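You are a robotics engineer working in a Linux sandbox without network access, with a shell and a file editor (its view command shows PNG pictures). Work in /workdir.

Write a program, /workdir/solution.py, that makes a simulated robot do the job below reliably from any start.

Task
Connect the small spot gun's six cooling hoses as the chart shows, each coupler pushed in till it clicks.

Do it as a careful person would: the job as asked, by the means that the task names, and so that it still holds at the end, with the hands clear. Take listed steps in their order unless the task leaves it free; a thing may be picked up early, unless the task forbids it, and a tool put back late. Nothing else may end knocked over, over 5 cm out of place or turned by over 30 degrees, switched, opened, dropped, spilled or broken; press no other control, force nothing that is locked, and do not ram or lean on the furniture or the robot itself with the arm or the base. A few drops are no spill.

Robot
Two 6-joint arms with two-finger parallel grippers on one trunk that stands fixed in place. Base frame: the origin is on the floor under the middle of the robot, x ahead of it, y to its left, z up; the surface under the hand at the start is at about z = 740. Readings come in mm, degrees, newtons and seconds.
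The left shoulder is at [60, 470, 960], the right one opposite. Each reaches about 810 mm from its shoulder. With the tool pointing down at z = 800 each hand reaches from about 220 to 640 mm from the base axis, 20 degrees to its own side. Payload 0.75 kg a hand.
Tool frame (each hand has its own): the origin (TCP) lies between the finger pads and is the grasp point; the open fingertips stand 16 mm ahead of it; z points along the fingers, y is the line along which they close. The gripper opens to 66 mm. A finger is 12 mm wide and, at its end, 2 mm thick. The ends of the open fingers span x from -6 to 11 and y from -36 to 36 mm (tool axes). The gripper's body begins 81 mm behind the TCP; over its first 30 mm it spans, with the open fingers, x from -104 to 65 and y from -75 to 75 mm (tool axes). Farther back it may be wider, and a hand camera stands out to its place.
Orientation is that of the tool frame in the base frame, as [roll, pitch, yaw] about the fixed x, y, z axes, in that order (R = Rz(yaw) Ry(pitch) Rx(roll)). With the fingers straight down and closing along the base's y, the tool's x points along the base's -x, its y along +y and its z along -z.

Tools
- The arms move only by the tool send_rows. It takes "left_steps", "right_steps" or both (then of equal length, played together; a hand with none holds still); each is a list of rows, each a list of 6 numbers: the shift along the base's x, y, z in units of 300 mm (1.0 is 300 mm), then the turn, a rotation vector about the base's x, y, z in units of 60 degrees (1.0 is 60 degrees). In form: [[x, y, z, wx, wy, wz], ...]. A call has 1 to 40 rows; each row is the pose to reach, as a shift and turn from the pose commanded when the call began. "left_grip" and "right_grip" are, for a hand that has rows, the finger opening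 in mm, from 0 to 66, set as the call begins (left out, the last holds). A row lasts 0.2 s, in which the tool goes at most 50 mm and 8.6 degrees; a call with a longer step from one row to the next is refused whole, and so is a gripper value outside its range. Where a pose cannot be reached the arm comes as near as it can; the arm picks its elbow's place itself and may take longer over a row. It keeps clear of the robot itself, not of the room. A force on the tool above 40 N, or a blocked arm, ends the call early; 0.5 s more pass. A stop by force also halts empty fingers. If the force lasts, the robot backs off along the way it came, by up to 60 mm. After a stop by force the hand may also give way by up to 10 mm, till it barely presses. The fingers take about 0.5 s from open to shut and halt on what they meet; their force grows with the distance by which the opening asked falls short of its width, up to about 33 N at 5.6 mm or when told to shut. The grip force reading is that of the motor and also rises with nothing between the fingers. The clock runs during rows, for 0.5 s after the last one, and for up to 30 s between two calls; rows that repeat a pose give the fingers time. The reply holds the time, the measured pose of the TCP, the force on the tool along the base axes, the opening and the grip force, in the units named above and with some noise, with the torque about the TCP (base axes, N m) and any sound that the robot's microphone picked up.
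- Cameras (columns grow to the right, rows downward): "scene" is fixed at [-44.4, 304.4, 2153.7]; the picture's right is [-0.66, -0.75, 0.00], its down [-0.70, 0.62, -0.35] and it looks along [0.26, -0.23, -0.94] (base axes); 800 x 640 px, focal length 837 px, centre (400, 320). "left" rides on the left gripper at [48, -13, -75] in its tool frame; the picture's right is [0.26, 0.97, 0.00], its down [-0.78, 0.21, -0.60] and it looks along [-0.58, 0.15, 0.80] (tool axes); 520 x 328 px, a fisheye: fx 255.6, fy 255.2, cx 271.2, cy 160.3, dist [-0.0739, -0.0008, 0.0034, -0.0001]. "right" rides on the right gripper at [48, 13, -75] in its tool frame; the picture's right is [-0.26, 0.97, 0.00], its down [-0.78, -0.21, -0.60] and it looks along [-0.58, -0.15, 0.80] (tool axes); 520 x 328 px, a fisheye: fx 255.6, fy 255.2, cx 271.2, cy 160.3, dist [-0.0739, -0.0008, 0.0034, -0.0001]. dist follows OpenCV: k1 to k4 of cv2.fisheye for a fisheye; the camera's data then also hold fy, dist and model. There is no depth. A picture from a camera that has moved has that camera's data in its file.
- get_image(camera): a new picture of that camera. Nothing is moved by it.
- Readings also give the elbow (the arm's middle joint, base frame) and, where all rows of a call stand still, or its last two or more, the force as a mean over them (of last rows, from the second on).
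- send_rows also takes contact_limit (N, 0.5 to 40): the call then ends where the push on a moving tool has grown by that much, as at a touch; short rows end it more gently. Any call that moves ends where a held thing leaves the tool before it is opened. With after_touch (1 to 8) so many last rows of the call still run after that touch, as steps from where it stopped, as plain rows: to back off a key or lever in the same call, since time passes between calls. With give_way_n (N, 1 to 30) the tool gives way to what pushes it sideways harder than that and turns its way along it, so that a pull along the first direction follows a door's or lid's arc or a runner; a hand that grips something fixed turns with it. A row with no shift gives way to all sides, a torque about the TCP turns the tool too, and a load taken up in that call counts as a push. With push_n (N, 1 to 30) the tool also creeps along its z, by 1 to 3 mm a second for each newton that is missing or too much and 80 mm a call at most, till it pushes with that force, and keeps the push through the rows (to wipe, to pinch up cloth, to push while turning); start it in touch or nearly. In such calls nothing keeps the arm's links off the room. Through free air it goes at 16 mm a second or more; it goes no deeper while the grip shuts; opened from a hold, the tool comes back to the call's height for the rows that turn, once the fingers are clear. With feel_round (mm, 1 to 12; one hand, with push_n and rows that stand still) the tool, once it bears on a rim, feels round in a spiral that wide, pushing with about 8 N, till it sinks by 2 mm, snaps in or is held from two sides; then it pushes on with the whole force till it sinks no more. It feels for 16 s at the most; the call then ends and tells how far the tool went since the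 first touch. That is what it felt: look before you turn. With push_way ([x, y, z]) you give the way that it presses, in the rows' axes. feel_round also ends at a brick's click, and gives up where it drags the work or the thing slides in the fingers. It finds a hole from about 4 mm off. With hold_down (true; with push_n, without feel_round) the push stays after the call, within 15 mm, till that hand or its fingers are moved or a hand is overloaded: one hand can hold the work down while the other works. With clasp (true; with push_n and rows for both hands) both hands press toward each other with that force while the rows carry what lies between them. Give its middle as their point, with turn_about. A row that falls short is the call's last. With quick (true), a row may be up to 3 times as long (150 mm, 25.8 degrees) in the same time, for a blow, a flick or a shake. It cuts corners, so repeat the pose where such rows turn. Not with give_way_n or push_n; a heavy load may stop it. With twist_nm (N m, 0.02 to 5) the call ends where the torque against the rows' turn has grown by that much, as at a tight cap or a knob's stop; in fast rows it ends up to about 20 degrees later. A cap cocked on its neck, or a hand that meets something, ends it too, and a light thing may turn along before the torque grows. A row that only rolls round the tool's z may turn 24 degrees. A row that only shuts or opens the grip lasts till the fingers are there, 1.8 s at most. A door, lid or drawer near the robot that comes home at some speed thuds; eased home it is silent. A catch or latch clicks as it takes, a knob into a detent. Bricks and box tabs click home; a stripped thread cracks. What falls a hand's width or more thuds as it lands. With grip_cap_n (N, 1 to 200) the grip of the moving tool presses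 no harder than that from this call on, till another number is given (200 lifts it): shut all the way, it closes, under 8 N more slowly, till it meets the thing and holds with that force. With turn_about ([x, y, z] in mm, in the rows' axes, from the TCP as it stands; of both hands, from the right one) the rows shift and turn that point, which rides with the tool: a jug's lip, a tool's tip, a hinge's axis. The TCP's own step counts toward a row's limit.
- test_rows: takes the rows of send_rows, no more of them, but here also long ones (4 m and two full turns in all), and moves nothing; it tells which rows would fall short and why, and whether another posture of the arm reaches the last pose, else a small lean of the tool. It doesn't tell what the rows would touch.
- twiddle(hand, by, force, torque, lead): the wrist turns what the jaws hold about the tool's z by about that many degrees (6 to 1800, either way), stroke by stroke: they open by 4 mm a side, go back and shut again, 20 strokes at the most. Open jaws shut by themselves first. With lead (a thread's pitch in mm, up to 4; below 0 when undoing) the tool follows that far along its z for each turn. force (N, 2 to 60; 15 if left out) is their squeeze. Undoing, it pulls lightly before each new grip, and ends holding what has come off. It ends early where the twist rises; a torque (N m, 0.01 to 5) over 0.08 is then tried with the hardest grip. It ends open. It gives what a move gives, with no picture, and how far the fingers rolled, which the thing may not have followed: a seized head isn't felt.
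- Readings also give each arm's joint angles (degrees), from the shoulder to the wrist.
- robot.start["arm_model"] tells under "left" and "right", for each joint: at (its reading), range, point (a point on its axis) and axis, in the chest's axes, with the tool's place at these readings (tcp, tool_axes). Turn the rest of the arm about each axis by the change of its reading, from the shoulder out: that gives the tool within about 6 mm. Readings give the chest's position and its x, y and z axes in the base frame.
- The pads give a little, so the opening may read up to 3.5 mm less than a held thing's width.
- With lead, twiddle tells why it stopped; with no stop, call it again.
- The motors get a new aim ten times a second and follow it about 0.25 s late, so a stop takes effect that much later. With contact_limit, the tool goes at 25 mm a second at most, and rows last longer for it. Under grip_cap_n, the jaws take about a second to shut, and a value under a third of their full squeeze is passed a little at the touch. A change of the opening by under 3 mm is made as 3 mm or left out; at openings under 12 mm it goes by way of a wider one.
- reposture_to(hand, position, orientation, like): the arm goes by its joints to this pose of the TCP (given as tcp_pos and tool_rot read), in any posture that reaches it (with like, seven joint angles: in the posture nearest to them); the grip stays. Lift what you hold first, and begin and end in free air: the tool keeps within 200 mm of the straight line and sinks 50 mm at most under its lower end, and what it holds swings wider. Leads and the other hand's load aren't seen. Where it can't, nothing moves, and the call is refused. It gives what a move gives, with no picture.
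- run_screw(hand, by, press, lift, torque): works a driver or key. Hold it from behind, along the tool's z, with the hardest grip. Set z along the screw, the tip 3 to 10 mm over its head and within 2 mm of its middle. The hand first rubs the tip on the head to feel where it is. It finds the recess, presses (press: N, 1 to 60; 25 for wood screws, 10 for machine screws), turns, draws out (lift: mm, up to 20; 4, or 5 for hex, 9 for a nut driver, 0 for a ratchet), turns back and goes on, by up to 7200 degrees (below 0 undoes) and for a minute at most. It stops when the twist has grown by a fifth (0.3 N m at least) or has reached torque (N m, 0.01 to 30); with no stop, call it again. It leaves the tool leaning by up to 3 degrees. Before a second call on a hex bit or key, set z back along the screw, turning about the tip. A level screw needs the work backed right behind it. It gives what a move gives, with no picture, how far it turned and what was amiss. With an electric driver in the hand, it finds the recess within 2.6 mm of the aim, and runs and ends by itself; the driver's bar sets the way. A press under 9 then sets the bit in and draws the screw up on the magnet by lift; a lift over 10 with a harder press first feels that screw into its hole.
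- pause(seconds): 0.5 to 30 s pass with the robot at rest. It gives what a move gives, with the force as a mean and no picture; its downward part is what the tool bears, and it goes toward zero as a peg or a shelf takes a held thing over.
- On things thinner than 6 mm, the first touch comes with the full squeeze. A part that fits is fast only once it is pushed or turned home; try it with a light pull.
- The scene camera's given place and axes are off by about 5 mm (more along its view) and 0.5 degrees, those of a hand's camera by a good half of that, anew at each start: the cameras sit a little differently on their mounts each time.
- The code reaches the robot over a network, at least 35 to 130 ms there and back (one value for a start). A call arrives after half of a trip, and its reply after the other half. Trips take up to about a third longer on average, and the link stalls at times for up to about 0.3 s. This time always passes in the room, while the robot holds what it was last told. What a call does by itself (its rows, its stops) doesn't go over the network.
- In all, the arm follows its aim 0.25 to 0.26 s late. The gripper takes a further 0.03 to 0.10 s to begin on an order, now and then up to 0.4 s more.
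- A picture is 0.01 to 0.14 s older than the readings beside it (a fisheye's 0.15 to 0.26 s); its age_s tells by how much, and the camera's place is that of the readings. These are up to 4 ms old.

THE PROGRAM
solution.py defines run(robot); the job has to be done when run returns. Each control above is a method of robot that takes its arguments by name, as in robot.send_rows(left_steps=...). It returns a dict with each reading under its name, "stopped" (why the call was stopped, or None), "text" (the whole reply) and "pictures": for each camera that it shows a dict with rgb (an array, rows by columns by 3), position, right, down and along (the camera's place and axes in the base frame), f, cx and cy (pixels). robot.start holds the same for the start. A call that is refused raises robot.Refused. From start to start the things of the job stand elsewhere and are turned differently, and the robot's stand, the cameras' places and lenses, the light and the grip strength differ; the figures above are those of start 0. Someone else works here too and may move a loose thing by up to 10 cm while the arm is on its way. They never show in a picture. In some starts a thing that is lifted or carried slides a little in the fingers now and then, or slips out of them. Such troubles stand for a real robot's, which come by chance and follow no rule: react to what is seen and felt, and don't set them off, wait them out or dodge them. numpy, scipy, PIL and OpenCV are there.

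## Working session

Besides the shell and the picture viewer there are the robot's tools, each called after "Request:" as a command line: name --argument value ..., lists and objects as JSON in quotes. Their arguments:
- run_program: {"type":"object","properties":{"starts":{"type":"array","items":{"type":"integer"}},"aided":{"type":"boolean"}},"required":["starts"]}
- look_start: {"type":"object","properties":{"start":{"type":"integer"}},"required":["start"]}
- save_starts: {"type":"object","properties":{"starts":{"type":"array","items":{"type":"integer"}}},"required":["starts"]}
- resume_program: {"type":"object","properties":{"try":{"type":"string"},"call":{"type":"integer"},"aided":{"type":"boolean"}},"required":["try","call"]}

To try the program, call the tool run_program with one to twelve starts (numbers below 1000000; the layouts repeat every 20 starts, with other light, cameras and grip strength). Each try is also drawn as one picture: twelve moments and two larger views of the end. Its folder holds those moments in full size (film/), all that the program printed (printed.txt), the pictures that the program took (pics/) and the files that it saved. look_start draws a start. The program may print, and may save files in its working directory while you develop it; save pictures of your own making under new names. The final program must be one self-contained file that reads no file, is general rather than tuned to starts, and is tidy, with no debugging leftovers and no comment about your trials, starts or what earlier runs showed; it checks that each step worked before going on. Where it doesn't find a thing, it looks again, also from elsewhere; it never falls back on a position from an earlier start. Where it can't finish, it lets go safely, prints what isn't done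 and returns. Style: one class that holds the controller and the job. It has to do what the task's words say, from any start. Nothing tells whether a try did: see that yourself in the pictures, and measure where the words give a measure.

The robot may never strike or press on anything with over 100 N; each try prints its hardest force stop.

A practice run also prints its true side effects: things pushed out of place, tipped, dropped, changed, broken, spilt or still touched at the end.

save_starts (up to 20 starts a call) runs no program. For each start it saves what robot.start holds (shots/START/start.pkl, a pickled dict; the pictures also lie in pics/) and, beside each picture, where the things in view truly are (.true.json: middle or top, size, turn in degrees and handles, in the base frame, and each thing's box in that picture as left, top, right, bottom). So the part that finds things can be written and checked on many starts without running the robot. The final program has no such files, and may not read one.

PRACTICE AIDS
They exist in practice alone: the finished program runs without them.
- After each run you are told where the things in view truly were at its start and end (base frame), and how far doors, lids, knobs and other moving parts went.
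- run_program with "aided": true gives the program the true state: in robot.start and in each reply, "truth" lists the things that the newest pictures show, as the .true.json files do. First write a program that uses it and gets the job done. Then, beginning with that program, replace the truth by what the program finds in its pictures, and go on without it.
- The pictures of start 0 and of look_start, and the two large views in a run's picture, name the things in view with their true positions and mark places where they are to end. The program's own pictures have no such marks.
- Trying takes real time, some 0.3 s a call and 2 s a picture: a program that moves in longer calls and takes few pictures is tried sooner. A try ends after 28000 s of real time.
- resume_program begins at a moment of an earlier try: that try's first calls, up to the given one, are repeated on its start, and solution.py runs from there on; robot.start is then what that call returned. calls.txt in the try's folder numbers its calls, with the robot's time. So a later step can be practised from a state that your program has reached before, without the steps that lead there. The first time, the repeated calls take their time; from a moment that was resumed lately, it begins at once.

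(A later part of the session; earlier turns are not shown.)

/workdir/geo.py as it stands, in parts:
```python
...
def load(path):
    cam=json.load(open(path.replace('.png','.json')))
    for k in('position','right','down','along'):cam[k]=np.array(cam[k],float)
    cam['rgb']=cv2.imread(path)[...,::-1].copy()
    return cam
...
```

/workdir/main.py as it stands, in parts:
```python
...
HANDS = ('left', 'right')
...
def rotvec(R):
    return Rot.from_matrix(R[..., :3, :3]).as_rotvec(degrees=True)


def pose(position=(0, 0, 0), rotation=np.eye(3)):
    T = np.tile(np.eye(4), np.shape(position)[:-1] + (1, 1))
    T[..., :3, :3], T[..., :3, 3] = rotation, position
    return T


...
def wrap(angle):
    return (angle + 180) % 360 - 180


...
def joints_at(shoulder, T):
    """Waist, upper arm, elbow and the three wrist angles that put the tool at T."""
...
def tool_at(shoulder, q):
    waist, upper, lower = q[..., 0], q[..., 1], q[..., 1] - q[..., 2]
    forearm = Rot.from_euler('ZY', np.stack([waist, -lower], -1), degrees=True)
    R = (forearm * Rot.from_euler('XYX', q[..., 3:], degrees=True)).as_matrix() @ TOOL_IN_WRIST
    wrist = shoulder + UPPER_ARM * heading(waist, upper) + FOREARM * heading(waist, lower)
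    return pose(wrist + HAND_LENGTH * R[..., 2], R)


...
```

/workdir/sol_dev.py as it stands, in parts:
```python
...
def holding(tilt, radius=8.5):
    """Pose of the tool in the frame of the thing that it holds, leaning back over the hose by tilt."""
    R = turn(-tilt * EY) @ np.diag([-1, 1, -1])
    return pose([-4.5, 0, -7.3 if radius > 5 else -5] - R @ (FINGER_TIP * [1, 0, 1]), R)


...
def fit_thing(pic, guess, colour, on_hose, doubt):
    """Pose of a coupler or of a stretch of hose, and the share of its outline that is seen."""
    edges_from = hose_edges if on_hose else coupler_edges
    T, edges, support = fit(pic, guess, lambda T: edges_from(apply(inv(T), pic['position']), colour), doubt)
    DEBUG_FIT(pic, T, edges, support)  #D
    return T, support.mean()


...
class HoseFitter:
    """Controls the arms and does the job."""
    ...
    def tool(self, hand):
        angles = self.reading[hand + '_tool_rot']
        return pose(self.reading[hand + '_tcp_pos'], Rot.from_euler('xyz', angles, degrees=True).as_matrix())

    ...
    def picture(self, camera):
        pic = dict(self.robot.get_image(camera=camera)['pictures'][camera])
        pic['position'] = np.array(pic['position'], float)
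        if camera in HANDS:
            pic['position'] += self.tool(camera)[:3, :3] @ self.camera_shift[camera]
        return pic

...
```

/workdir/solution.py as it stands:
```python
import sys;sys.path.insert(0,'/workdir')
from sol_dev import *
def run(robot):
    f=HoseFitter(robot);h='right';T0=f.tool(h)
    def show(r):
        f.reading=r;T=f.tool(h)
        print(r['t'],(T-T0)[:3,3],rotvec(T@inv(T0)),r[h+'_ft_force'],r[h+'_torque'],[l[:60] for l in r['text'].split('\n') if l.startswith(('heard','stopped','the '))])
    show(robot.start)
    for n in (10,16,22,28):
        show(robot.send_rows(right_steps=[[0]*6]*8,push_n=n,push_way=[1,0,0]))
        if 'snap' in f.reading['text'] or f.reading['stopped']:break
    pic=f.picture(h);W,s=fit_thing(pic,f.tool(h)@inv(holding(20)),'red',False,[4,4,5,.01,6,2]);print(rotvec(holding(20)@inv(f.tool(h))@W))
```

```bash
cd /workdir && sed -n 480,1000p main.py
```

```text
def edge_pixels(pic, T, edges):
    """Pixels of the edge points, and the normals there toward the brighter side."""
    uv = pixels(pic, apply(T, edges.points))
    normal = unit(pixels(pic, apply(T, edges.points + .1 * edges.along)) - uv)[:, ::-1] * [1, -1]
    side = ((pixels(pic, apply(T, edges.points + .1 * edges.brighter)) - uv) * normal).sum(1)
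    return uv, normal * np.sign(side)[:, None]


def edge_rises(pic, edges, uv, normal, blur):
    """How much each edge's channel rises across it, with the edges at the pixels uv (..., edges, 2)."""
    rises = np.zeros(uv.shape[:-1], np.float32)
    for name in set(edges.channels):
        if (name, blur) not in pic:
            pic[name, blur] = cv2.GaussianBlur(pic['rgb'].astype(np.float32) @ np.float32(CHANNELS[name]), (0, 0), blur)
        these = edges.channels == name
        at, step = uv[..., these, :], max(blur, 1) * normal[these]
        rises[..., these] = sample(pic[name, blur], at + step) - sample(pic[name, blur], at - step)
    return rises * in_picture(pic, uv)


def search(pic, T, edges, doubt):
    """The pose near T, by random trials, at which the edges fit best; doubt is T's error along and about its axes."""
    rng, moves = np.random.default_rng(0), np.zeros((1, 6))
    edges = Edges(*(part[::1 + len(part) // 110] for part in edges))
    normal = edge_pixels(pic, T, edges)[1]
    for spread, blur, count in ((1, 4, 4000), (.35, 2.5, 1500), (.15, 1.5, 1000)):
        moves = rng.choice(moves, count) + spread * rng.normal(size=(count, 6)) * doubt
        points = edges.points @ turn(moves[:, 3:]).transpose(0, 2, 1) + moves[:, None, :3]
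        score = np.tanh(edge_rises(pic, edges, pixels(pic, apply(T, points)), normal, blur) / 40).sum(1)
        moves = moves[np.argsort(.3 * ((moves / doubt) ** 2).sum(1) - score)[:30]]
    return T @ pose(moves[0, :3], turn(moves[0, 3:]))


def fit(pic, guess, outline, doubt):
    """A thing's pose near the guess, its edges, and how well the picture bears out each of them (0 to 1)."""
    doubt = np.array(doubt, float)
    T = search(pic, guess, outline(guess), doubt)
    for reach in (4, 3, 2, 1.5, 1.5):
        edges = outline(T)
        uv, normal = edge_pixels(pic, T, edges)
        offsets = span(reach + .5, .25)
        rises = edge_rises(pic, edges, uv + offsets[:, None, None] * normal, normal, .7)
        peak = np.clip(rises.argmax(0), 1, len(offsets) - 2)
        a, b, c = (rises[peak + k, np.arange(len(uv))] for k in (-1, 0, 1))
        found = offsets[peak] + .25 * np.clip((a - c) / np.minimum(2 * (a - 2 * b + c), -1e-3), -.5, .5)
        weight = np.clip((b - 6) / 14, 0, 1) * (peak == rises.argmax(0))
        nudged = (pixels(pic, apply(T @ pose(e[:3], turn(e[3:])), edges.points)) for e in .01 * np.eye(6))
        J = np.column_stack([((moved - uv) * normal).sum(1) / .01 for moved in nudged])
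        off, step = np.r_[(inv(guess) @ T)[:3, 3], rotvec(inv(guess) @ T)], np.zeros(6)
        for scale in (reach, reach / 2, reach / 3, reach / 3):
            w = weight / (1 + ((found - J @ step) / scale) ** 2) ** 2
            step = np.linalg.solve(J.T @ (J * w[:, None]) + np.diag(doubt ** -2), J.T @ (w * found) - off / doubt ** 2)
        T = T @ pose(step[:3], turn(step[3:]))
    return T, edges, weight * (abs(found - J @ step) < .9)


def fit_thing(pic, guess, colour, on_hose, doubt):
    """Pose of a coupler or of a stretch of hose, and the share of its outline that is seen."""
    edges_from = hose_edges if on_hose else coupler_edges
    T, edges, support = fit(pic, guess, lambda T: edges_from(apply(inv(T), pic['position']), colour), doubt)
    DEBUG_FIT(pic, T, edges, support)  #D
    return T, support.mean()


def fit_socket(pic, guess, name, plugged, coupler, doubt, reach=170):
    """Pose of a socket, seen past the held coupler (if any), and the number of edge points that bear it out."""
    edges = socket_edges(name, plugged, reach)

    def outline(T):
        shown = in_picture(pic, pixels(pic, apply(T, edges.points)))
        if coupler is not None:
            points = apply(inv(coupler) @ T, edges.points)
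            shown &= coupler_surface(apply(inv(coupler), pic['position']), points, 1) == NOTHING
        return Edges(*(part[shown] for part in edges))

    T, used, support = fit(pic, guess, outline, doubt)
    DEBUG_FIT(pic, T, used, support)  #D
    return T, support.sum()


class HoseFitter:
    """Controls the arms and does the job."""

    def __init__(self, robot):
        self.robot, self.reading = robot, robot.start
        chest = np.array(robot.start['chest position'])
        self.shoulder = {hand: chest + robot.start['arm_model'][hand]['point'][1] for hand in HANDS}
        self.command = {hand: self.tool(hand) for hand in HANDS}
        self.band = {hand: DEAD_BAND for hand in HANDS}
        self.side = {hand: np.zeros(6) for hand in HANDS}  # where each joint stands in its dead band, -1 to 1
        self.camera_shift = {hand: np.zeros(3) for hand in HANDS}  # tool frame
        self.offset = {hand: np.zeros(3) for hand in HANDS}  # from the scene camera's frame to the hand's
        self.gun_view = {}  # the same at the sockets, and the gun's axes as the hand sees them
        self.gun = self.gun_balls = self.scene = None
        self.hoses, self.plugged, self.failures = [], [], []
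        self.in_doubt, self.shifts = False, 0

    # Moving

    def tool(self, hand):
        angles = self.reading[hand + '_tool_rot']
        return pose(self.reading[hand + '_tcp_pos'], Rot.from_euler('xyz', angles, degrees=True).as_matrix())

    def lead(self, hand):
        """How far each joint's command lies ahead of the joint."""
        return wrap(joints_at(self.shoulder[hand], self.command[hand]) - joints_at(self.shoulder[hand], self.tool(hand)))

    def send(self, hand, poses, opening=None, **options):
        """Commands the poses as rows; tells whether they all ran."""
        if opening is not None:
            options[hand + '_grip'] = opening
        for first in range(0, len(poses), 40):
            rows, origin = poses[first:first + 40], self.command[hand]
            steps = np.hstack([(rows - origin)[:, :3, 3] / 300, rotvec(rows @ inv(origin)) / 60])
            self.reading = self.robot.send_rows(**{hand + '_steps': steps.tolist()}, **options)
            self.command[hand] = rows[-1]
            DEBUG_SEND(self, hand)  #D
            if self.reading['stopped'] or 'out of reach' in self.reading['text']:
                self.command[hand], self.side[hand] = self.tool(hand), np.zeros(6)
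                return False
        return True

    def go(self, hand, *poses, opening=None, gain=1, stride=28):
        """Moves the tool through the poses, leading each joint across the dead band of its friction."""
        shoulder, band, side = self.shoulder[hand], self.band[hand], self.side[hand]
        start = previous = joints_at(shoulder, self.tool(hand))
        sag, aims = self.lead(hand) - side * band, []
        for q in joints_at(shoulder, route(shoulder, [self.tool(hand), *poses], stride)):
            side = side + (np.sign(q - previous) - side) * np.minimum(abs(q - previous) / .1, 1)
            aims.append(start + gain * (q - start) + sag + side * band)
            previous = q
        self.side[hand] = side
        return self.send(hand, tool_at(shoulder, np.array(aims + aims[-1:] * (1 + (len(aims) > 3)))), opening)

    def grip(self, hand, opening, **options):
        self.send(hand, np.array([self.command[hand]] * 2), opening, **options)
        return self.reading[hand + '_width']

    def relax(self, hand, lead):
        """Takes the push off the tool by giving its joints the lead that they had in free air."""
        q = joints_at(self.shoulder[hand], self.tool(hand)) + lead
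        easy = route(self.shoulder[hand], [self.command[hand], tool_at(self.shoulder[hand], q)], 10)
        self.send(hand, easy)

    def parking(self, hand):
        return pose(self.shoulder[hand] * [1, 1.15, 1] + [140, 0, 90], np.diag([-1, 1, -1]))

    def park(self, hand):
        for _ in range(3):
            if self.go(hand, raised(self.tool(hand), TRAVEL_Z), self.parking(hand)):
                break

    def let_go(self, hand):
        self.grip(hand, GRASP_OPENING + 2)
        self.go(hand, self.tool(hand) @ pose(-40 * EZ), stride=15)

    # Looking

    def picture(self, camera):
        pic = dict(self.robot.get_image(camera=camera)['pictures'][camera])
        pic['position'] = np.array(pic['position'], float)
        if camera in HANDS:
            pic['position'] += self.tool(camera)[:3, :3] @ self.camera_shift[camera]
        return pic

    def locate_gun(self):
        for _ in range(3):
            gun, score = find_gun(self.picture('scene'))
            print('gun', gun[:3, 3], bearing(gun[:3, 0]), score)  #D
            if score > .4:
                faces = [lattice(*(np.linspace(a, b, int((b - a) / 9) + 2) for a, b in block)) for block in GUN_BLOCKS]
                points = np.vstack([p[((p == p.min(0)) | (p == p.max(0))).any(1)] for p in faces])
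                self.gun, self.gun_balls = gun, np.column_stack([apply(gun, points), np.zeros(len(points))])
                return True
        return False

    def calibrate(self, hand):
        """Finds the camera's true place by the fingertips, the joints' friction, and the gun as this hand sees it."""
        for name in ('B1A' if hand == 'left' else 'CD6'):
            socket = socket_pose(self.gun, name)
            view = socket @ pose([-95, 0, 35]) @ holding(20)
            q = joints_at(self.shoulder[hand], view)
            self.go(hand, raised(view, TRAVEL_Z), view, opening=66)
            leads = []
            for sign in (1, -1, 1):
                self.go(hand, tool_at(self.shoulder[hand], q + sign * np.array([2, 2, 2, 2, 2, 2])))
                leads.append(self.lead(hand))
            print('band', np.round((leads[2] - leads[1]) / 2, 2), 'sag', np.round((leads[2] + leads[1]) / 2, 2))  #D
            self.band[hand] = np.clip((leads[2] - leads[1]) / 2, .3 * DEAD_BAND, 2 * DEAD_BAND)
            self.go(hand, view)
            pic, tool, edges = self.picture(hand), self.tool(hand), finger_edges(self.reading[hand + '_width'])
            fingers, _, support = fit(pic, tool, lambda T: edges, [3, 3, 5, .01, .01, .01])
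            DEBUG_FIT(pic, fingers, edges, support)  #D
            print(hand, 'fingers', apply(inv(tool), fingers[:3, 3]), support.mean().round(2))  #D
            if support.mean() < .5:
                continue
            self.camera_shift[hand] -= apply(inv(tool), fingers[:3, 3])
            pic['position'] += (tool - fingers)[:3, 3]
            found, count = fit_socket(pic, socket, name, self.plugged, None, [10, 10, 8, 3, 3, 3])
            print(hand, 'socket', (found - socket)[:3, 3], rotvec(found), count.round())  #D
            if count > 70:
                self.offset[hand] = (found - socket)[:3, 3]
                self.gun_view[hand] = pose(self.offset[hand], found[:3, :3])
                return True
        return False

    def survey(self):
        """Traces all hoses in a new picture of the scene."""
        self.scene = self.picture('scene')
        blank_gun(self.scene, self.gun)
        self.hoses, self.in_doubt = [], False
        for colour in CHART:
            readings = trace_hoses(self.scene, colour, self.gun, self.plugged)
            least, hoses = readings[0]
            self.hoses += hoses
            for hose in filter(self.half_done, hoses):
                rivals = [other for cost, others in readings if cost < least + 6 for other in others
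                          if other.ends[0].socket == hose.ends[0].socket]
                self.in_doubt |= any(norm(other.path[-1] - hose.path[-1]) > 12 for other in rivals)
            DEBUG_READINGS(self, colour, readings)  #D

    def half_done(self, hose):
        return bool(hose.ends[0].socket) and PARTNER[hose.ends[0].socket] not in self.plugged

    # Planning

    def grasps(self, hose, path, coupler, behind, tilts, flips=(0,)):
        """Ways to take a hose by the coupler at the end of its path, or that far behind the coupler."""
        thing = coupler
        if behind:
            i = len(path) - 1 - round((behind - STUB) / TRACE_STEP)
            thing = level_pose(path[i], bearing(path[i + 2] - path[i - 2]))
        x, y, _ = apply(inv(self.gun), thing[:3, 3])
        if x < TABLE_EDGE_X + 3 or y > TABLE_EDGE_Y + 8 or thing[2, 3] > LYING_Z + 1:
            return
        own = hose_balls(hose)
        along = abs(np.arange(len(own)) - norm(own[:, :3] - thing[:3, 3], axis=1).argmin())
        others = np.vstack([own[along > 14]] + [hose_balls(other) for other in self.hoses if other is not hose])
        covered = behind or cdist(others[:, :2], apply(thing, [15 * EX, TIP * EX])[:, :2]).min() < 10
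        clear = pose(12 * EZ) @ thing @ pose(-35 * EX if covered else (0, 0, 0))
        way_out = [pose(10 * EZ) @ thing, clear, pose(min(-70 - x, 0) * EX) @ raised(clear, CARRY_Z)]
        for tilt, flip in itertools.product(tilts, flips):
            held = level_pose((0, 0, 0), flip) @ holding(tilt, 4.5 if behind else 8.5)
            tool = thing @ held
            room = min(clearance(hovering(tool), LOOK_OPENING, self.gun_balls) - 4,
                       *(clearance(T @ held, GRASP_OPENING, self.gun_balls) for T in (thing, clear)))
            crowding = 3 - min(clearance(tool @ pose(-k * EZ), GRASP_OPENING, others) for k in (0, 20))
            for hand in HANDS if room > 2 else ():
                way = [raised(hovering(tool), TRAVEL_Z), hovering(tool), tool] + [T @ held for T in way_out]
                failed = sum(1 + (hand == who) for who, where in self.failures if norm(where - thing[:3, 3]) < 15)
                cost = (strain(self.shoulder[hand], [self.parking(hand)] + way) + max(12 - room, 0)
                        + 4 * max(crowding, 0) + 8 * failed + .1 * abs(tilt - 20) + .08 * behind)
                if cost < np.inf:
                    yield Grasp(cost, hand, hose.colour, thing, behind, held, way_out)

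    def approach(self, name, roll):
        """Poses of a coupler above and before its socket, and pressed home."""
        socket, rolled = socket_pose(self.gun, name), turn(roll * EX)
        return [socket @ pose(place, rolled) for place in
                ([-TIP - 24, 0, CARRY_Z - SOCKET_Z], [-TIP - 24, 0, 14], [SEATED + 12, 0, 0])]

    def plug_plans(self, grasps, name, winding=None):
        """Ways to take a coupler straight to a socket; winding is the turn that leaves its hose a plain loop."""
        for grasp in grasps:
            shoulder = self.shoulder[grasp.hand]
            for roll in np.array([0, 8, 16, 24]) * (-1 if grasp.hand == 'left' else 1):
                way = [T @ grasp.held for T in grasp.way_out[-1:] + self.approach(name, roll)]
                cost = grasp.cost + strain(shoulder, way) + .15 * abs(roll)
                spin = tool_yaw(shoulder, way[-1]) - tool_yaw(shoulder, way[0])
                if abs(spin - (wrap(spin) if winding is None else winding)) > 180:
                    cost += 35
                if cost < np.inf:
                    yield Plan(cost, grasp, name, roll)

    def easy_to_plug(self, coupler, name):
        """Whether one hand can take a coupler from there and plug it."""
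        def within_reach(hand, poses):
            return strain(self.shoulder[hand], [T @ holding(20) for T in poses]) < 6

        return any(within_reach(hand, [raised(coupler, CARRY_Z), coupler])
                   and within_reach(hand, self.approach(name, -16 if hand == 'left' else 16)) for hand in HANDS)

    def shift_plan(self, hose, path, grasp, name, winding):
        """Where to lay a hose's end so that it lies clear and can be plugged from there."""
        shoulder, socket = self.shoulder[grasp.hand], socket_pose(self.gun, name)[:3, 3]
        others = np.vstack([hose_balls(other) for other in self.hoses if other is not hose] + [self.gun_balls[:1]])
        spots = apply(self.gun, lattice(np.arange(TABLE_EDGE_X + 45, -90, 15), np.arange(-480, 300, 15), [0]))
        spots[:, 2] = LYING_Z
        if hose.ends[0].socket:
            spots = spots[abs(norm(spots - path[0], axis=1) - 290) < 90]
        yaw = bearing(grasp.thing[:3, 0])
        yaws = yaw + np.clip(wrap(bearing(spots - path[len(path) // 4]) - yaw), -40, 40)
        if winding is not None and abs(winding) > 150:
            yaws = np.full(len(spots), yaw + np.sign(winding) * 80)
        room = np.min([cdist((spots + s * heading(yaws))[:, :2], others[:, :2]).min(1) for s in (-25, 0, 25)], 0)
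        moved = norm(spots - path[-1], axis=1)
        costs = np.maximum(40 - room, 0) + .04 * moved + .02 * norm(spots - socket, axis=1) + 50 * (moved < 60)
        for i in np.argsort(costs)[:250]:
            coupler = level_pose(spots[i], yaws[i])
            goal = coupler @ pose([-min(grasp.behind, 110), 0, grasp.thing[2, 3] - LYING_Z])
            way = [T @ grasp.held for T in (grasp.way_out[-1], raised(goal, CARRY_Z - 30), goal)]
            if self.easy_to_plug(coupler, name) and strain(shoulder, way) < 8:
                return Plan(grasp.cost + .3 * costs[i] + 25 + 8 * self.shifts, grasp, None, goal)
        return None

    def end_plans(self, hose, path, end, names, winding=None):
        """Ways to plug a hose's end into one of the named sockets, or else to shift it."""
        plans = []
        if end is not None:
            grasps = list(self.grasps(hose, path, end.pose, 0, (20, 28, 12)))
            doubt = 60 * self.in_doubt + 60 * max(.6 - end.score, 0)
            plans = [plan._replace(cost=plan.cost + doubt)
                     for name in names for plan in self.plug_plans(grasps, name, winding)]
        if min((plan.cost for plan in plans), default=np.inf) > 25:
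            grasps = [grasp for behind in [0] * (end is not None) + list(range(50, 280, 15))
                      for grasp in self.grasps(hose, path, end and end.pose, behind, (0, 20), (0, 180))]
            for grasp in sorted(grasps, key=lambda grasp: grasp.cost)[:8]:
                plan = self.shift_plan(hose, path, grasp, names[0], winding)
                if plan:
                    return plans + [plan]
        return plans

    def second_end_plans(self, hose):
        first = hose.ends[0].socket
        name = PARTNER[first]
        turned = wrap(np.diff(bearing(np.diff(hose.path, axis=0)), prepend=180)).sum()
        winding = 180 * np.sign(SOCKET_Y[first] - SOCKET_Y[name]) - turned
        return self.end_plans(hose, hose.path, hose.ends[1] if hose.ends[1:] else None, [name], winding)

    def first_end_plans(self, hose):
        """Plans for both ends of a loose hose; they cost more where the other end would need a shift."""
        pairs = [pair for pair in CHART[hose.colour] if not set(pair) & set(self.plugged)]
        ends = [(hose.path[::-1], hose.ends[0]), (hose.path, hose.ends[1] if hose.ends[1:] else None)]
        for path, end in ends if pairs else ():
            names = [pair[int(path[-1, 1] < path[0, 1])] for pair in pairs]
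            extra = {None: 0}
            for name in names:
                socket = socket_pose(self.gun, name)[:3, 3] * [1, 1, 0] + [-100, 0, LYING_Z]
                away = path[0] - socket
                dragged = level_pose(socket + away * min(400 / norm(away), 1), bearing(path[0] - path[4]))
                extra[name] = 0 if self.easy_to_plug(dragged, PARTNER[name]) else 6
            for plan in self.end_plans(hose, path, end, names):
                yield plan._replace(cost=plan.cost + extra[plan.socket])

    def best_plan(self):
        """Finishes a hose that is half done, and else starts one, the nearer to the gun the sooner."""
        plans = [plan for hose in filter(self.half_done, self.hoses) for plan in self.second_end_plans(hose)]
        if not plans:
            gaps = [(max(-apply(inv(self.gun), hose.path)[:, 0].max(), 0), k)
                    for k, hose in enumerate(self.hoses) if not hose.ends[0].socket]
            for gap, k in sorted(gaps):
                delay = .3 * min(gap, 120) + .1 * gap
                if delay < min((plan.cost for plan in plans), default=np.inf):
                    plans += [plan._replace(cost=plan.cost + delay) for plan in self.first_end_plans(self.hoses[k])]
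        return min(plans, key=lambda plan: plan.cost, default=None)

    # Handling

    def pick(self, grasp):
        """Takes hold of the thing and lifts it; tells whether it is held."""
        hand, centre, on_hose = grasp.hand, grasp.thing[:3, 3], bool(grasp.behind)
        hover = hovering(pose(self.offset[hand]) @ grasp.thing @ grasp.held)
        if not self.go(hand, raised(hover, TRAVEL_Z), hover, opening=LOOK_OPENING):
            return False
        pic = self.picture(hand)
        offset, match = register(self.scene, pic, centre, self.offset[hand])
        doubts = ([.1, 3, 3, .01, 1, 8], [.1, 2, 3, .01, 1, 4]) if on_hose else ([4, 3, 5, .01, 3, 5], [2, 2, 3, .01, 2, 3])
        thing, share = fit_thing(pic, pose(offset) @ grasp.thing, grasp.colour, on_hose, doubts[0])
        print('  hover: reg', offset, round(match, 2), 'fit', thing[:3, 3] - centre, rotvec(inv(grasp.thing) @ thing), round(share, 2))  #D
        if match < .45 or share < .35:
            return False
        self.go(hand, thing @ grasp.held @ pose(-20 * EZ), opening=GRASP_OPENING, stride=15)
        thing, share = fit_thing(self.picture(hand), thing, grasp.colour, on_hose, doubts[1])
        print('  near: fit', thing[:3, 3] - centre, rotvec(inv(grasp.thing) @ thing), round(share, 2))  #D
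        if share < .35:
            return False
        self.offset[hand] = (self.offset[hand] + thing[:3, 3] - centre) / 2
        for height in (7, 2, 0):
            self.go(hand, thing @ grasp.held @ pose(-height * EZ), stride=10)
            print('   at', apply(inv(thing), (self.tool(hand) @ inv(grasp.held))[:3, 3]), self.reading[hand + '_ft_force'])  #D
        self.grip(hand, 0, grip_cap_n=15 if on_hose else 200)
        print('  width', self.reading[hand + '_width'], self.reading[hand + '_finger_force'])  #D
        if self.holds(grasp):
            shift = pose((self.tool(hand) - grasp.thing @ grasp.held)[:3, 3])
            self.go(hand, *(shift @ T @ grasp.held for T in grasp.way_out), stride=15)
        return self.holds(grasp)

    def holds(self, grasp):
        low, high = (3, 11) if grasp.behind else (12.5, 18.5)
        return low < self.reading[grasp.hand + '_width'] < high

    def lay_down(self, grasp, goal):
        goal = pose(self.offset[grasp.hand] + 4 * EZ) @ goal
        for height, stride in ((CARRY_Z - 30, 20), (goal[2, 3] + 12, 15), (0, 8)):
            self.go(grasp.hand, raised(goal, height) @ grasp.held, stride=stride)
        self.let_go(grasp.hand)

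    def sight(self, grasp, name, held, socket, doubt):
        """The tool's pose in the held coupler's frame and the socket's pose, or None if either isn't seen."""
        hand = grasp.hand
        pic, tool = self.picture(hand), self.tool(hand)
        coupler, share = fit_thing(pic, tool @ inv(held), grasp.colour, False, np.array([3, 1, 3, .01, 5, 2]) * min(doubt / 3, 1))
        socket, count = fit_socket(pic, socket, name, self.plugged, coupler, [doubt] * 3 + [doubt / 4] * 3)
        print('  sight: slip', (grasp.held @ inv(tool) @ coupler)[:3, 3], rotvec(grasp.held @ inv(tool) @ coupler), round(share, 2), 'socket', (socket - socket_pose(self.gun, name))[:3, 3], rotvec(socket), round(count), 'tip', apply(inv(socket) @ coupler, TIP * EX))  #D
        return (inv(coupler) @ tool, socket) if share > .35 and count > 25 else None

    def aim(self, hand, held, socket, tip):
        """The tool's pose that lines the coupler up with the socket, its tip at that place of the socket's frame."""
        axes = (self.tool(hand) @ inv(held))[:3, :3]
        lined_up = turn(np.degrees(np.cross(axes[:, 0], socket[:3, 0]))) @ axes
        return pose(apply(socket, tip - TIP * EX), lined_up) @ held

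    def push_in(self, hand, held, socket, aside):
        """Feeds the coupler along the socket's axis in small steps; tells whether it clicked."""
        def tip():
            return apply(inv(socket) @ self.tool(hand) @ inv(held), TIP * EX) - aside

        lead, behind, clicked = self.lead(hand), 0, False
        for _ in range(30):
            depth, off = tip()[0], norm(tip()[1:])
            step = 1 if -7 < depth < 3 and off > 1 else 3
            ran = self.go(hand, self.aim(hand, held, socket, (depth + step) * EX + aside), gain=.85)
            clicked = 'snap' in self.reading['text']
            print('   tip', tip(), self.reading[hand + '_ft_force'], round(behind, 1), 'SNAP' * clicked)  #D
            if tip()[0] < -1.5:
                lead = self.lead(hand)
            else:
                behind = max(behind + .85 * step - (tip()[0] - depth), 0)
            if clicked or not ran or behind > (5 if tip()[0] < 4 else 25) or tip()[0] > 22:
                break
        self.relax(hand, lead)
        return clicked

    def plug(self, grasp, name, roll):
        """Carries the held coupler to its socket and pushes it in; tells whether it clicked."""
        hand, held, view = grasp.hand, grasp.held, self.gun_view[grasp.hand]
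        socket = pose(socket_pose(self.gun, name)[:3, 3] + view[:3, 3], view[:3, :3])
        self.go(hand, *(pose(view[:3, 3]) @ T @ held for T in self.approach(name, roll)[:2]), stride=20)
        doubt = 6
        for aside in ([0, 0, 0], [0, 0, 0], [0, 0, 0], [0, 0, 1.2], [0, 0, -1.2], [0, 1.2, 0], [0, -1.2, 0], [0, 0, 0]):
            sighted = self.holds(grasp) and self.sight(grasp, name, held, socket, doubt)
            if sighted and doubt > 3:
                held, socket = sighted
                self.gun_view[hand] = pose((socket - socket_pose(self.gun, name))[:3, 3], socket[:3, :3])
                for gap in (19, 14):
                    self.go(hand, self.aim(hand, held, socket, -gap * EX), stride=12)
                doubt = 2
                sighted = self.sight(grasp, name, held, socket, doubt)
            if not sighted:
                return False
            held, socket = sighted
            if self.push_in(hand, held, socket, np.array(aside)):
                return True
            self.go(hand, self.tool(hand) @ inv(held) @ pose(-8 * EX) @ held, stride=4)
            for gap in (22, 18, 14):
                self.go(hand, self.aim(hand, held, socket, -gap * EX), stride=8)
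        return False

    def carry_out(self, plan):
        """Tells whether the plan worked. The hand ends empty."""
        grasp = plan.grasp
        if not self.pick(grasp):
            self.let_go(grasp.hand)
            return False
        if plan.socket is None:
            self.lay_down(grasp, plan.goal)
            self.shifts += 1
        elif self.plug(grasp, plan.socket, plan.goal):
            self.let_go(grasp.hand)
            self.plugged.append(plan.socket)
            self.shifts, self.failures = 0, []
        else:
            if self.holds(grasp):
                self.go(grasp.hand, self.approach(plan.socket, plan.goal)[0] @ grasp.held, grasp.way_out[-1] @ grasp.held)
                self.lay_down(grasp, grasp.thing)
            return False
        return True

    def run(self):
        for hand in HANDS:
            self.park(hand)
        if not self.locate_gun():
            print('Nothing is connected: the gun was not found.')
            return
        for hand in HANDS:
            ready = self.calibrate(hand)
            self.park(hand)
            if not ready:
                print(f'Nothing is connected: the {hand} hand did not see the sockets.')
                return
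        for _ in range(45):
            self.survey()
            if len(self.plugged) == len(SOCKET_Y):
                break
            plan = self.best_plan()
            DEBUG_PLAN(self, plan)  #D
            if plan:
                if not self.carry_out(plan):
                    self.failures.append((plan.grasp.hand, plan.grasp.thing[:3, 3]))
                    print('  FAILED')  #D
                self.park(plan.grasp.hand)
        left = ['-'.join(sorted(pair)) for pairs in CHART.values() for pair in pairs if not set(pair) <= set(self.plugged)]
        print('Not connected: ' + ', '.join(left) if left else 'All six hoses are connected.')


def run(robot):
    HoseFitter(robot).run()
```

Request:
resume_program --try "011_start0" --call 39

```text
start 0: the program ran to its end; ended at 74 s after 3 calls; force stops 1, the hardest at 40 N; side effects: gh red hose b is still touched; picture: runs/012_start0/film.png
truly, at the start (base frame, mm): blue cooling hose middle [222.0, -67.0, 745.0]; blue hose coupler middle [222.0, 183.0, 748.0], turned 0.0 degrees; blue hose coupler middle [221.0, -317.0, 748.0], turned 0.0 degrees; blue cooling hose middle [270.0, 31.0, 745.0]; blue hose coupler middle [269.0, 281.0, 748.0], turned 0.0 degrees; blue hose coupler middle [271.0, -220.0, 748.0], turned 0.0 degrees; blue cooling hose middle [326.0, -33.0, 745.0]; blue hose coupler middle [322.0, 217.0, 748.0], turned 1.0 degrees; blue hose coupler middle [330.0, -283.0, 748.0], turned 1.0 degrees; red cooling hose middle [348.0, 70.0, 745.0]; red hose coupler middle [349.0, 320.0, 748.0], turned 0.0 degrees; red hose coupler middle [348.0, -180.0, 748.0], turned 0.0 degrees; red cooling hose middle [399.0, -112.0, 747.0]; red hose coupler middle [468.0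, 127.0, 749.0], turned -110.0 degrees; red hose coupler middle [356.0, -358.0, 748.0], turned -7.0 degrees; red cooling hose middle [429.0, 132.0, 745.0]
truly, at the end (base frame, mm): blue cooling hose middle [222.0, -67.0, 745.0]; blue hose coupler middle [222.0, 183.0, 748.0], turned 0.0 degrees; blue hose coupler middle [221.0, -317.0, 748.0], turned 0.0 degrees; blue cooling hose middle [270.0, 31.0, 745.0]; blue hose coupler middle [269.0, 281.0, 748.0], turned 0.0 degrees; blue hose coupler middle [271.0, -220.0, 748.0], turned 0.0 degrees; blue cooling hose middle [326.0, -33.0, 745.0]; blue hose coupler middle [322.0, 217.0, 748.0], turned 1.0 degrees; blue hose coupler middle [330.0, -283.0, 748.0], turned 1.0 degrees; red cooling hose middle [348.0, 70.0, 745.0]; red hose coupler middle [349.0, 320.0, 748.0], turned 0.0 degrees; red hose coupler middle [348.0, -180.0, 748.0], turned 0.0 degrees; red cooling hose middle [361.0, 73.0, 766.0]; red hose coupler middle [510.0, 159.0, 749.0], turned -90.0 degrees; red hose coupler middle [467.0, -17.0, 802.0], turned 107.0 degrees; red cooling hose middle [429.0, 132.0, 745.0]
70.9 [0. 0. 0.] [-0.  0. -0.] [-12.9, -17.5, 1.4] [0.22, -0.22, 0.08] []
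73.1 [ 7.6  0.7 -0.9] [-0.6  1.1 -0.6] [-26.0, -27.5, 6.6] [0.1, -0.3, -0.16] []
74.1 [ 8.1  0.8 -1.8] [-0.7  1.2 -0.6] [10.5, 14.3, 4.3] [-0.23, 0.09, -0.12] ['stopped in row 3 (right hand): the force on the tool passed ']
[ 0.  -2.2 -0.9]
```

```bash
cd /workdir && cat t11.py && cat > t12.py <<'EOF'
import pickle,sys
from main import *
np.set_printoptions(precision=2,suppress=True,linewidth=200)
L=pickle.load(open(sys.argv[1],'rb'))
sh=L['state']['shoulder']
def jac(s,q):
    T=tool_at(s,q);M=tool_at(s,q+1e-3*np.eye(6))
    return np.hstack([(M-T)[:,:3,3]/1000,np.radians(rotvec(M@inv(T)))])/np.radians(1e-3)   # rows: joints
for H in HANDS:
    X=[];Y=[];C=[]
    for cyc,h,cmd,side,r in L['log']:
        if h!=H or r['stopped'] or 'out of reach' in r['text']:continue
        T=pose(r[h+'_tcp_pos'],Rot.from_euler('xyz',r[h+'_tool_rot'],degrees=True).as_matrix())
        q=joints_at(sh[h],T);lead=wrap(joints_at(sh[h],cmd)-q)
        tau=-jac(sh[h],q)@np.r_[r[h+'_ft_force'],r[h+'_torque']]
        X.append(tau);Y.append(lead);C.append(cyc)
    X=np.array(X);Y=np.array(Y);print(H,len(X))
    dX=np.diff(X,axis=0);dY=np.diff(Y,axis=0)
    for j in range(6):
        k=(dX[:,j]@dY[:,j])/(dX[:,j]@dX[:,j]);res=dY[:,j]-k*dX[:,j]
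        print(j,'deg/Nm %.3f Kp %.0f res %.2f sd lead %.2f sd tau %.2f corr %.2f'%(k,57.3/k,res.std(),dY[:,j].std(),dX[:,j].std(),np.corrcoef(dX[:,j],dY[:,j])[0,1]), 'abs', np.polyfit(X[:,j],Y[:,j],1))
EOF
python3 t12.py runs/011_start0/log.pkl
```

```text
from solution import *
import pickle,sys
D=pickle.load(open(sys.argv[1],'rb'));sh=D['state']['shoulder']
np.set_printoptions(precision=2,floatmode='fixed',sign=' ')
prev={}
for cyc,h,cmd,side,r in D['log'][int(sys.argv[2]):int(sys.argv[3])]:
    T=pose(r[h+'_tcp_pos'],Rot.from_euler('xyz',r[h+'_tool_rot'],degrees=True).as_matrix())
    q=joints_at(sh[h],T);lead=wrap(joints_at(sh[h],cmd)-q)
    dq=q-prev.get(h,q);prev[h]=q
    print(f"{r['t']:6.1f}",h[0],'dq',' '.join(f'{v:6.1f}' for v in dq),'| lead',' '.join(f'{v:5.2f}' for v in lead),'| d',' '.join(f'{v:5.1f}' for v in (cmd-T)[:3,3]),'| F',' '.join(f'{v:5.1f}' for v in r[h+'_ft_force']),'M',' '.join(f'{v:5.2f}' for v in r[h+'_torque']))
left 20
0 deg/Nm 0.025 Kp 2269 res 0.60 sd lead 0.60 sd tau 0.87 corr 0.04 abs [-0.   -0.75]
1 deg/Nm 0.375 Kp 153 res 0.99 sd lead 1.42 sd tau 2.73 corr 0.72 abs [ 0.21 -0.26]
2 deg/Nm 0.127 Kp 450 res 0.79 sd lead 0.97 sd tau 4.47 corr 0.58 abs [ 0.15 -0.16]
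3 deg/Nm 0.536 Kp 107 res 1.10 sd lead 1.13 sd tau 0.51 corr 0.24 abs [ 1.33 -0.54]
4 deg/Nm -0.035 Kp -1657 res 0.81 sd lead 0.81 sd tau 2.17 corr -0.09 abs [-0.05 -1.13]
5 deg/Nm 2.665 Kp 22 res 1.11 sd lead 1.14 sd tau 0.10 corr 0.23 abs [ 1.65 -0.06]
right 395
0 deg/Nm 0.088 Kp 650 res 0.32 sd lead 0.32 sd tau 0.83 corr 0.23 abs [ 0.21 -0.18]
1 deg/Nm -0.073 Kp -790 res 1.21 sd lead 1.23 sd tau 3.68 corr -0.22 abs [-0.09 -0.76]
2 deg/Nm 0.069 Kp 827 res 1.21 sd lead 1.27 sd tau 5.66 corr 0.31 abs [ 0.08 -1.47]
3 deg/Nm 0.560 Kp 102 res 0.37 sd lead 0.41 sd tau 0.31 corr 0.42 abs [0.75 0.2 ]
4 deg/Nm -0.022 Kp -2652 res 0.79 sd lead 0.80 sd tau 4.59 corr -0.12 abs [-0.04  0.62]
5 deg/Nm 1.381 Kp 42 res 0.36 sd lead 0.36 sd tau 0.06 corr 0.23 abs [ 2.33 -0.15]
```

```bash
cd /workdir && cat > solution.py <<'EOF'
import sys;sys.path.insert(0,'/workdir')
from sol_dev import *
def run(robot):
    f=HoseFitter(robot);h='right';T0=f.tool(h)
    def show(r):
        f.reading=r;T=f.tool(h)
        print(r['t'],(T-T0)[:3,3],rotvec(T@inv(T0)),r[h+'_ft_force'],r[h+'_torque'],[l[:160] for l in r['text'].split('\n') if not l.startswith(('left','right','chest','t:'))])
    show(robot.start)
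    for n in (6,10,13,16,19,22,28):
        show(robot.send_rows(right_steps=[[0]*6]*6,push_n=n,push_way=[1,0,0],give_way_n=1))
        if 'snap' in f.reading['text'] or f.reading['stopped']:break
    pic=f.picture(h);W,s=fit_thing(pic,f.tool(h)@inv(holding(20)),'red',False,[4,4,5,.01,6,2]);print(rotvec(holding(20)@inv(f.tool(h))@W))
EOF
```

```text
(no output)
```

Request:
resume_program --try "011_start0" --call 39

```text
start 0: the program ran to its end; ended at 76 s after 4 calls; force stops 1, the hardest at 40 N; side effects: gh red hose b is still touched; picture: runs/013_start0/film.png
truly, at the start (base frame, mm): blue cooling hose middle [222.0, -67.0, 745.0]; blue hose coupler middle [222.0, 183.0, 748.0], turned 0.0 degrees; blue hose coupler middle [221.0, -317.0, 748.0], turned 0.0 degrees; blue cooling hose middle [270.0, 31.0, 745.0]; blue hose coupler middle [269.0, 281.0, 748.0], turned 0.0 degrees; blue hose coupler middle [271.0, -220.0, 748.0], turned 0.0 degrees; blue cooling hose middle [326.0, -33.0, 745.0]; blue hose coupler middle [322.0, 217.0, 748.0], turned 1.0 degrees; blue hose coupler middle [330.0, -283.0, 748.0], turned 1.0 degrees; red cooling hose middle [348.0, 70.0, 745.0]; red hose coupler middle [349.0, 320.0, 748.0], turned 0.0 degrees; red hose coupler middle [348.0, -180.0, 748.0], turned 0.0 degrees; red cooling hose middle [399.0, -112.0, 747.0]; red hose coupler middle [468.0, 127.0, 749.0], turned -110.0 degrees; red hose coupler middle [356.0, -358.0, 748.0], turned -7.0 degrees; red cooling hose middle [429.0, 132.0, 745.0]
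truly, at the end (base frame, mm): blue cooling hose middle [222.0, -67.0, 745.0]; blue hose coupler middle [222.0, 183.0, 748.0], turned 0.0 degrees; blue hose coupler middle [221.0, -317.0, 748.0], turned 0.0 degrees; blue cooling hose middle [270.0, 31.0, 745.0]; blue hose coupler middle [269.0, 281.0, 748.0], turned 0.0 degrees; blue hose coupler middle [271.0, -220.0, 748.0], turned 0.0 degrees; blue cooling hose middle [326.0, -33.0, 745.0]; blue hose coupler middle [322.0, 217.0, 748.0], turned 1.0 degrees; blue hose coupler middle [330.0, -283.0, 748.0], turned 1.0 degrees; red cooling hose middle [348.0, 70.0, 745.0]; red hose coupler middle [349.0, 320.0, 748.0], turned 0.0 degrees; red hose coupler middle [348.0, -180.0, 748.0], turned 0.0 degrees; red cooling hose middle [363.0, 72.0, 766.0]; red hose coupler middle [510.0, 159.0, 749.0], turned -90.0 degrees; red hose coupler middle [469.0, -18.0, 802.0], turned 105.0 degrees; red cooling hose middle [429.0, 132.0, 745.0]
70.9 [0. 0. 0.] [-0.  0. -0.] [-12.9, -17.5, 1.4] [0.22, -0.22, 0.08] []
72.7 [ 6.3  0.2 -0.4] [-0.2  0.5 -0.3] [-17.8, -19.7, 3.7] [0.13, -0.26, -0.06] []
74.4 [ 7.7  0.1 -0.6] [-0.4  1.2 -0.1] [-26.8, -26.4, 5.9] [0.14, -0.33, -0.09] []
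75.9 [10.7  0.4 -1.4] [-0.5  1.6  0.1] [13.2, 18.0, 3.0] [-0.19, 0.09, -0.11] ['stops so far: 1, the hardest at 40 N', 'stopped in row 5 (right hand): the force on the tool passed its limit at 40 N (the readings are from after the stop); the commanded pose is now the measured one']
[-0.  -2.4 -0.5]
```

```bash
cd /workdir && ls runs runs/013_start0 runs/010* | head -80; grep -l snap runs/*/printed.txt; sed -n 1,70p runs/011_start0/printed.txt
```

```text
runs:
002_start0
003_start0
004_start1
005_start0
006_start0
007_start0
008_start1
009_start0
010_start0
011_start0
012_start0
013_start0

runs/010_start0:
calls.txt
film
film.png
log.pkl
pics
printed.txt
solution.py

runs/013_start0:
calls.txt
f00_001.jpg
film
film.png
pics
printed.txt
solution.py
runs/009_start0/printed.txt
runs/010_start0/printed.txt
gun [470.5  88.  802. ] 0.25 0.76897454
band [0.2 1.  0.5 0.2 0.  0.2] sag [-0.2 -0.7 -1.3  0.3  0.3 -0.7]
left fingers [0.1 1.7 3.3] 0.85
left socket [13.7  7.3 -3.8] [-0.8  1.6  2.3] 111.0
band [-0.   0.9  0.4  0.4  0.1 -0.4] sag [-0.2 -0.8 -1.2  0.   0.3  0. ]
right fingers [ 1.8 -1.6  1.7] 0.8
right socket [ 5.9  4.7 -5.3] [ 2.2  2.5 -0.2] 135.0
  blue [-57, -45, -45, -45] [[((254, 276), 0.86), ((258, -223), 0.81)], [((208, 178), 0.85), ((208, -321), 0.81)], [((308, 212), 0.84), ((316, -286), 0.81)]] 
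  red [-67, -53, -53, -53] [[((333, 315), 0.94), ((334, -182), 0.87)], [((405, 376), 0.94), ((436, -118), 0.85)], [((452, 124), 0.9), ((342, -360), 0.87)]] 
== 1 t=37 real=30 (11, 'right', 'red', array([ 342.5, -360.5]), 'yaw', -97, 'behind', 0, 'tilt', 20, 'gc', 0, '->', '4', 0)
  hover: reg [ 3.9  4.7 -5.3] 0.91 fit [  3.4   4.4 -11.1] [ 0.   0.3 -1.5] 0.91
  near: fit [ 5.1  3.6 -8.6] [ 0.   0.5 -1.6] 0.79
   at [-3.2  0.7  8. ] [1.8, 1.5, 5.4]
   at [-1.2  0.1  1.7] [0.8, 0.8, 8.3]
   at [-1.   0.3  1.7] [-0.3, 3.1, 10.5]
  width 15.5 32.5
  sight: slip [-0.6 -0.2  0.2] [-0.   2.1 -0.3] 0.76 socket [ 9.4  3.8 -4.9] [2.4 3.  0.8] 89 tip [-26.1  -7.3   0.3]
  sight: slip [-0.9 -0.2  0.8] [-0.   2.1 -0.4] 0.75 socket [ 9.7  3.7 -4.2] [2.4 3.  1. ] 93 tip [-13.9  -0.3  -0.9]
   tip [-11.    0.1   0.3] [-12.3, -17.2, 1.1] 0 
   tip [-8.8  0.4  0.3] [-12.1, -16.3, -0.1] 0 
   tip [-6.5  0.1  0.1] [-13.2, -17.0, 1.3] 0 
   tip [-3.4 -0.  -0.2] [-12.4, -17.5, 0.6] 0 
   tip [-1.  -0.3  0.6] [-12.4, -17.0, 1.5] 0 
   tip [1.2 0.2 0.4] [-12.7, -17.0, 1.3] 0.1 
   tip [ 3.7 -0.1  0.4] [-14.0, -17.6, 0.7] 0.5 
   tip [ 5.2 -0.3 -0.1] [-15.0, -19.6, 3.2] 0.6 
   tip [ 7.3 -0.  -0.1] [-18.7, -23.4, 4.1] 1.5 
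   tip [ 9.7 -0.3  0.2] [-11.7, -10.0, 7.4] 2.0 
   tip [10.4 -0.1  0.2] [-22.3, -25.3, 6.3] 2.2 
   tip [11.3 -0.3 -0.5] [-22.1, -23.7, 8.6] 4.0 
   !! 76.8 right ['stopped in row 2 (right hand): the force on the tool passed its limit at 40 N (the readings are from after the stop); the commanded pose is now the measured one']
   tip [11.4 -0.2 -0.9] [-0.3, 1.1, 1.6] 5.7 
  sight: slip [-0.8 -0.4  1.4] [-0.  -1.6 -0.4] 0.72 socket [ 9.7  3.8 -4.3] [2.4 3.  0.9] 89 tip [-15.2  -0.2   4.1]
   tip [-11.    1.2   5.9] [-12.1, -16.8, 1.6] 0 
   tip [-9.5  1.1  0.4] [-12.4, -15.0, 1.0] 0 
   tip [-6.2 -0.3  0.1] [-14.2, -18.4, 1.2] 0 
   tip [-3.9 -0.2 -0.2] [-14.1, -17.5, 1.4] 0 
   tip [-1.4 -0.1  0.5] [-13.3, -18.1, 1.4] 0 
   tip [ 1.9 -1.2  0.4] [-14.3, -18.9, 0.5] 0 
   tip [ 2.6 -0.6 -1.2] [-13.9, -18.8, 1.8] 0 
   tip [ 2.7 -0.4 -1.2] [-13.1, -16.2, 1.2] 0.2 
   tip [ 2.6 -0.7 -1.2] [-14.3, -16.5, 0.4] 0.9 
   tip [4.4 0.5 1.4] [-15.8, -18.6, 0.7] 1.9 
   tip [5.8 0.3 1.2] [-18.2, -20.4, 3.4] 0.9 
   tip [7.4 0.2 1. ] [-19.7, -23.7, 5.9] 2.0 
   tip [9.2 0.2 1.2] [-12.5, -13.4, 6.1] 3.0 
   tip [10.5  0.2  0.6] [-22.8, -25.4, 6.7] 3.8 
   tip [11.5  0.2 -0.4] [-23.4, -24.4, 7.2] 5.0 
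   tip [11.7  0.3 -0.8] [-27.0, -27.6, 9.0] 6.5 
   !! 99.8 right ['stopped in row 2 (right hand): the force on the tool passed its limit at 40 N (the readings are from after the stop); the commanded pose is now the measured one']
   tip [11.6  0.2 -0.9] [-4.4, -5.8, 1.3] 8.9 
  sight: slip [-0.2  0.1  0.9] [-0.  -8.1  0.4] 0.76 socket [ 9.4  4.9 -4.8] [2.6 3.  1.1] 95 tip [-14.3  -0.7   3.7]
   tip [-11.    0.2   0.2] [-15.0, -19.4, 0.6] 0 
   tip [-7.7 -0.6 -0.2] [-16.5, -18.5, 1.1] 0 
   tip [-5.3  0.5 -0.1] [-16.2, -19.7, 0.8] 0 
   tip [-1.8 -0.9  0.4] [-15.6, -20.7, 0.9] 0 
   tip [-2.1  0.6 -0.6] [-16.4, -21.2, 0.6] 0 
   tip [-0.  -0.4  0.3] [-11.2, -13.3, 1.7] 0 
   tip [ 2.4  1.5 -0.5] [-18.6, -21.2, 1.0] 0.4 
   tip [ 2.5 -1.6 -5.6] [13.5, 18.1, -4.9] 0.6 
   tip [ 2.3 -0.3 -1.2] [-14.8, -16.6, -1.3] 1.3 
   tip [3.6 0.1 1.5] [-11.9, -14.0, -1.2] 2.3 
   tip [4.8 0.5 1. ] [-19.9, -23.5, -0.7] 1.9 
   tip [7.3 0.8 0.9] [1.4, 5.6, 5.8] 3.2 
   tip [8.8 0.9 0.9] [-22.8, -24.7, 1.3] 3.3 
   tip [11.   1.3 -1.1] [2.3, 9.5, 11.4] 4.4 
   tip [10.6  1.  -1.1] [-25.5, -25.2, 1.8] 4.7 
   tip [10.7  1.1 -1.2] [-28.7, -26.9, 1.5] 7.6 
   tip [11.   1.1 -1.3] [-29.5, -25.2, 3.6] 10.1 
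   !! 124.3 right ['stopped in row 2 (right hand): the force on the tool passed its limit at 40 N (the readings are from after the stop); the commanded pose is now the measured one']
```

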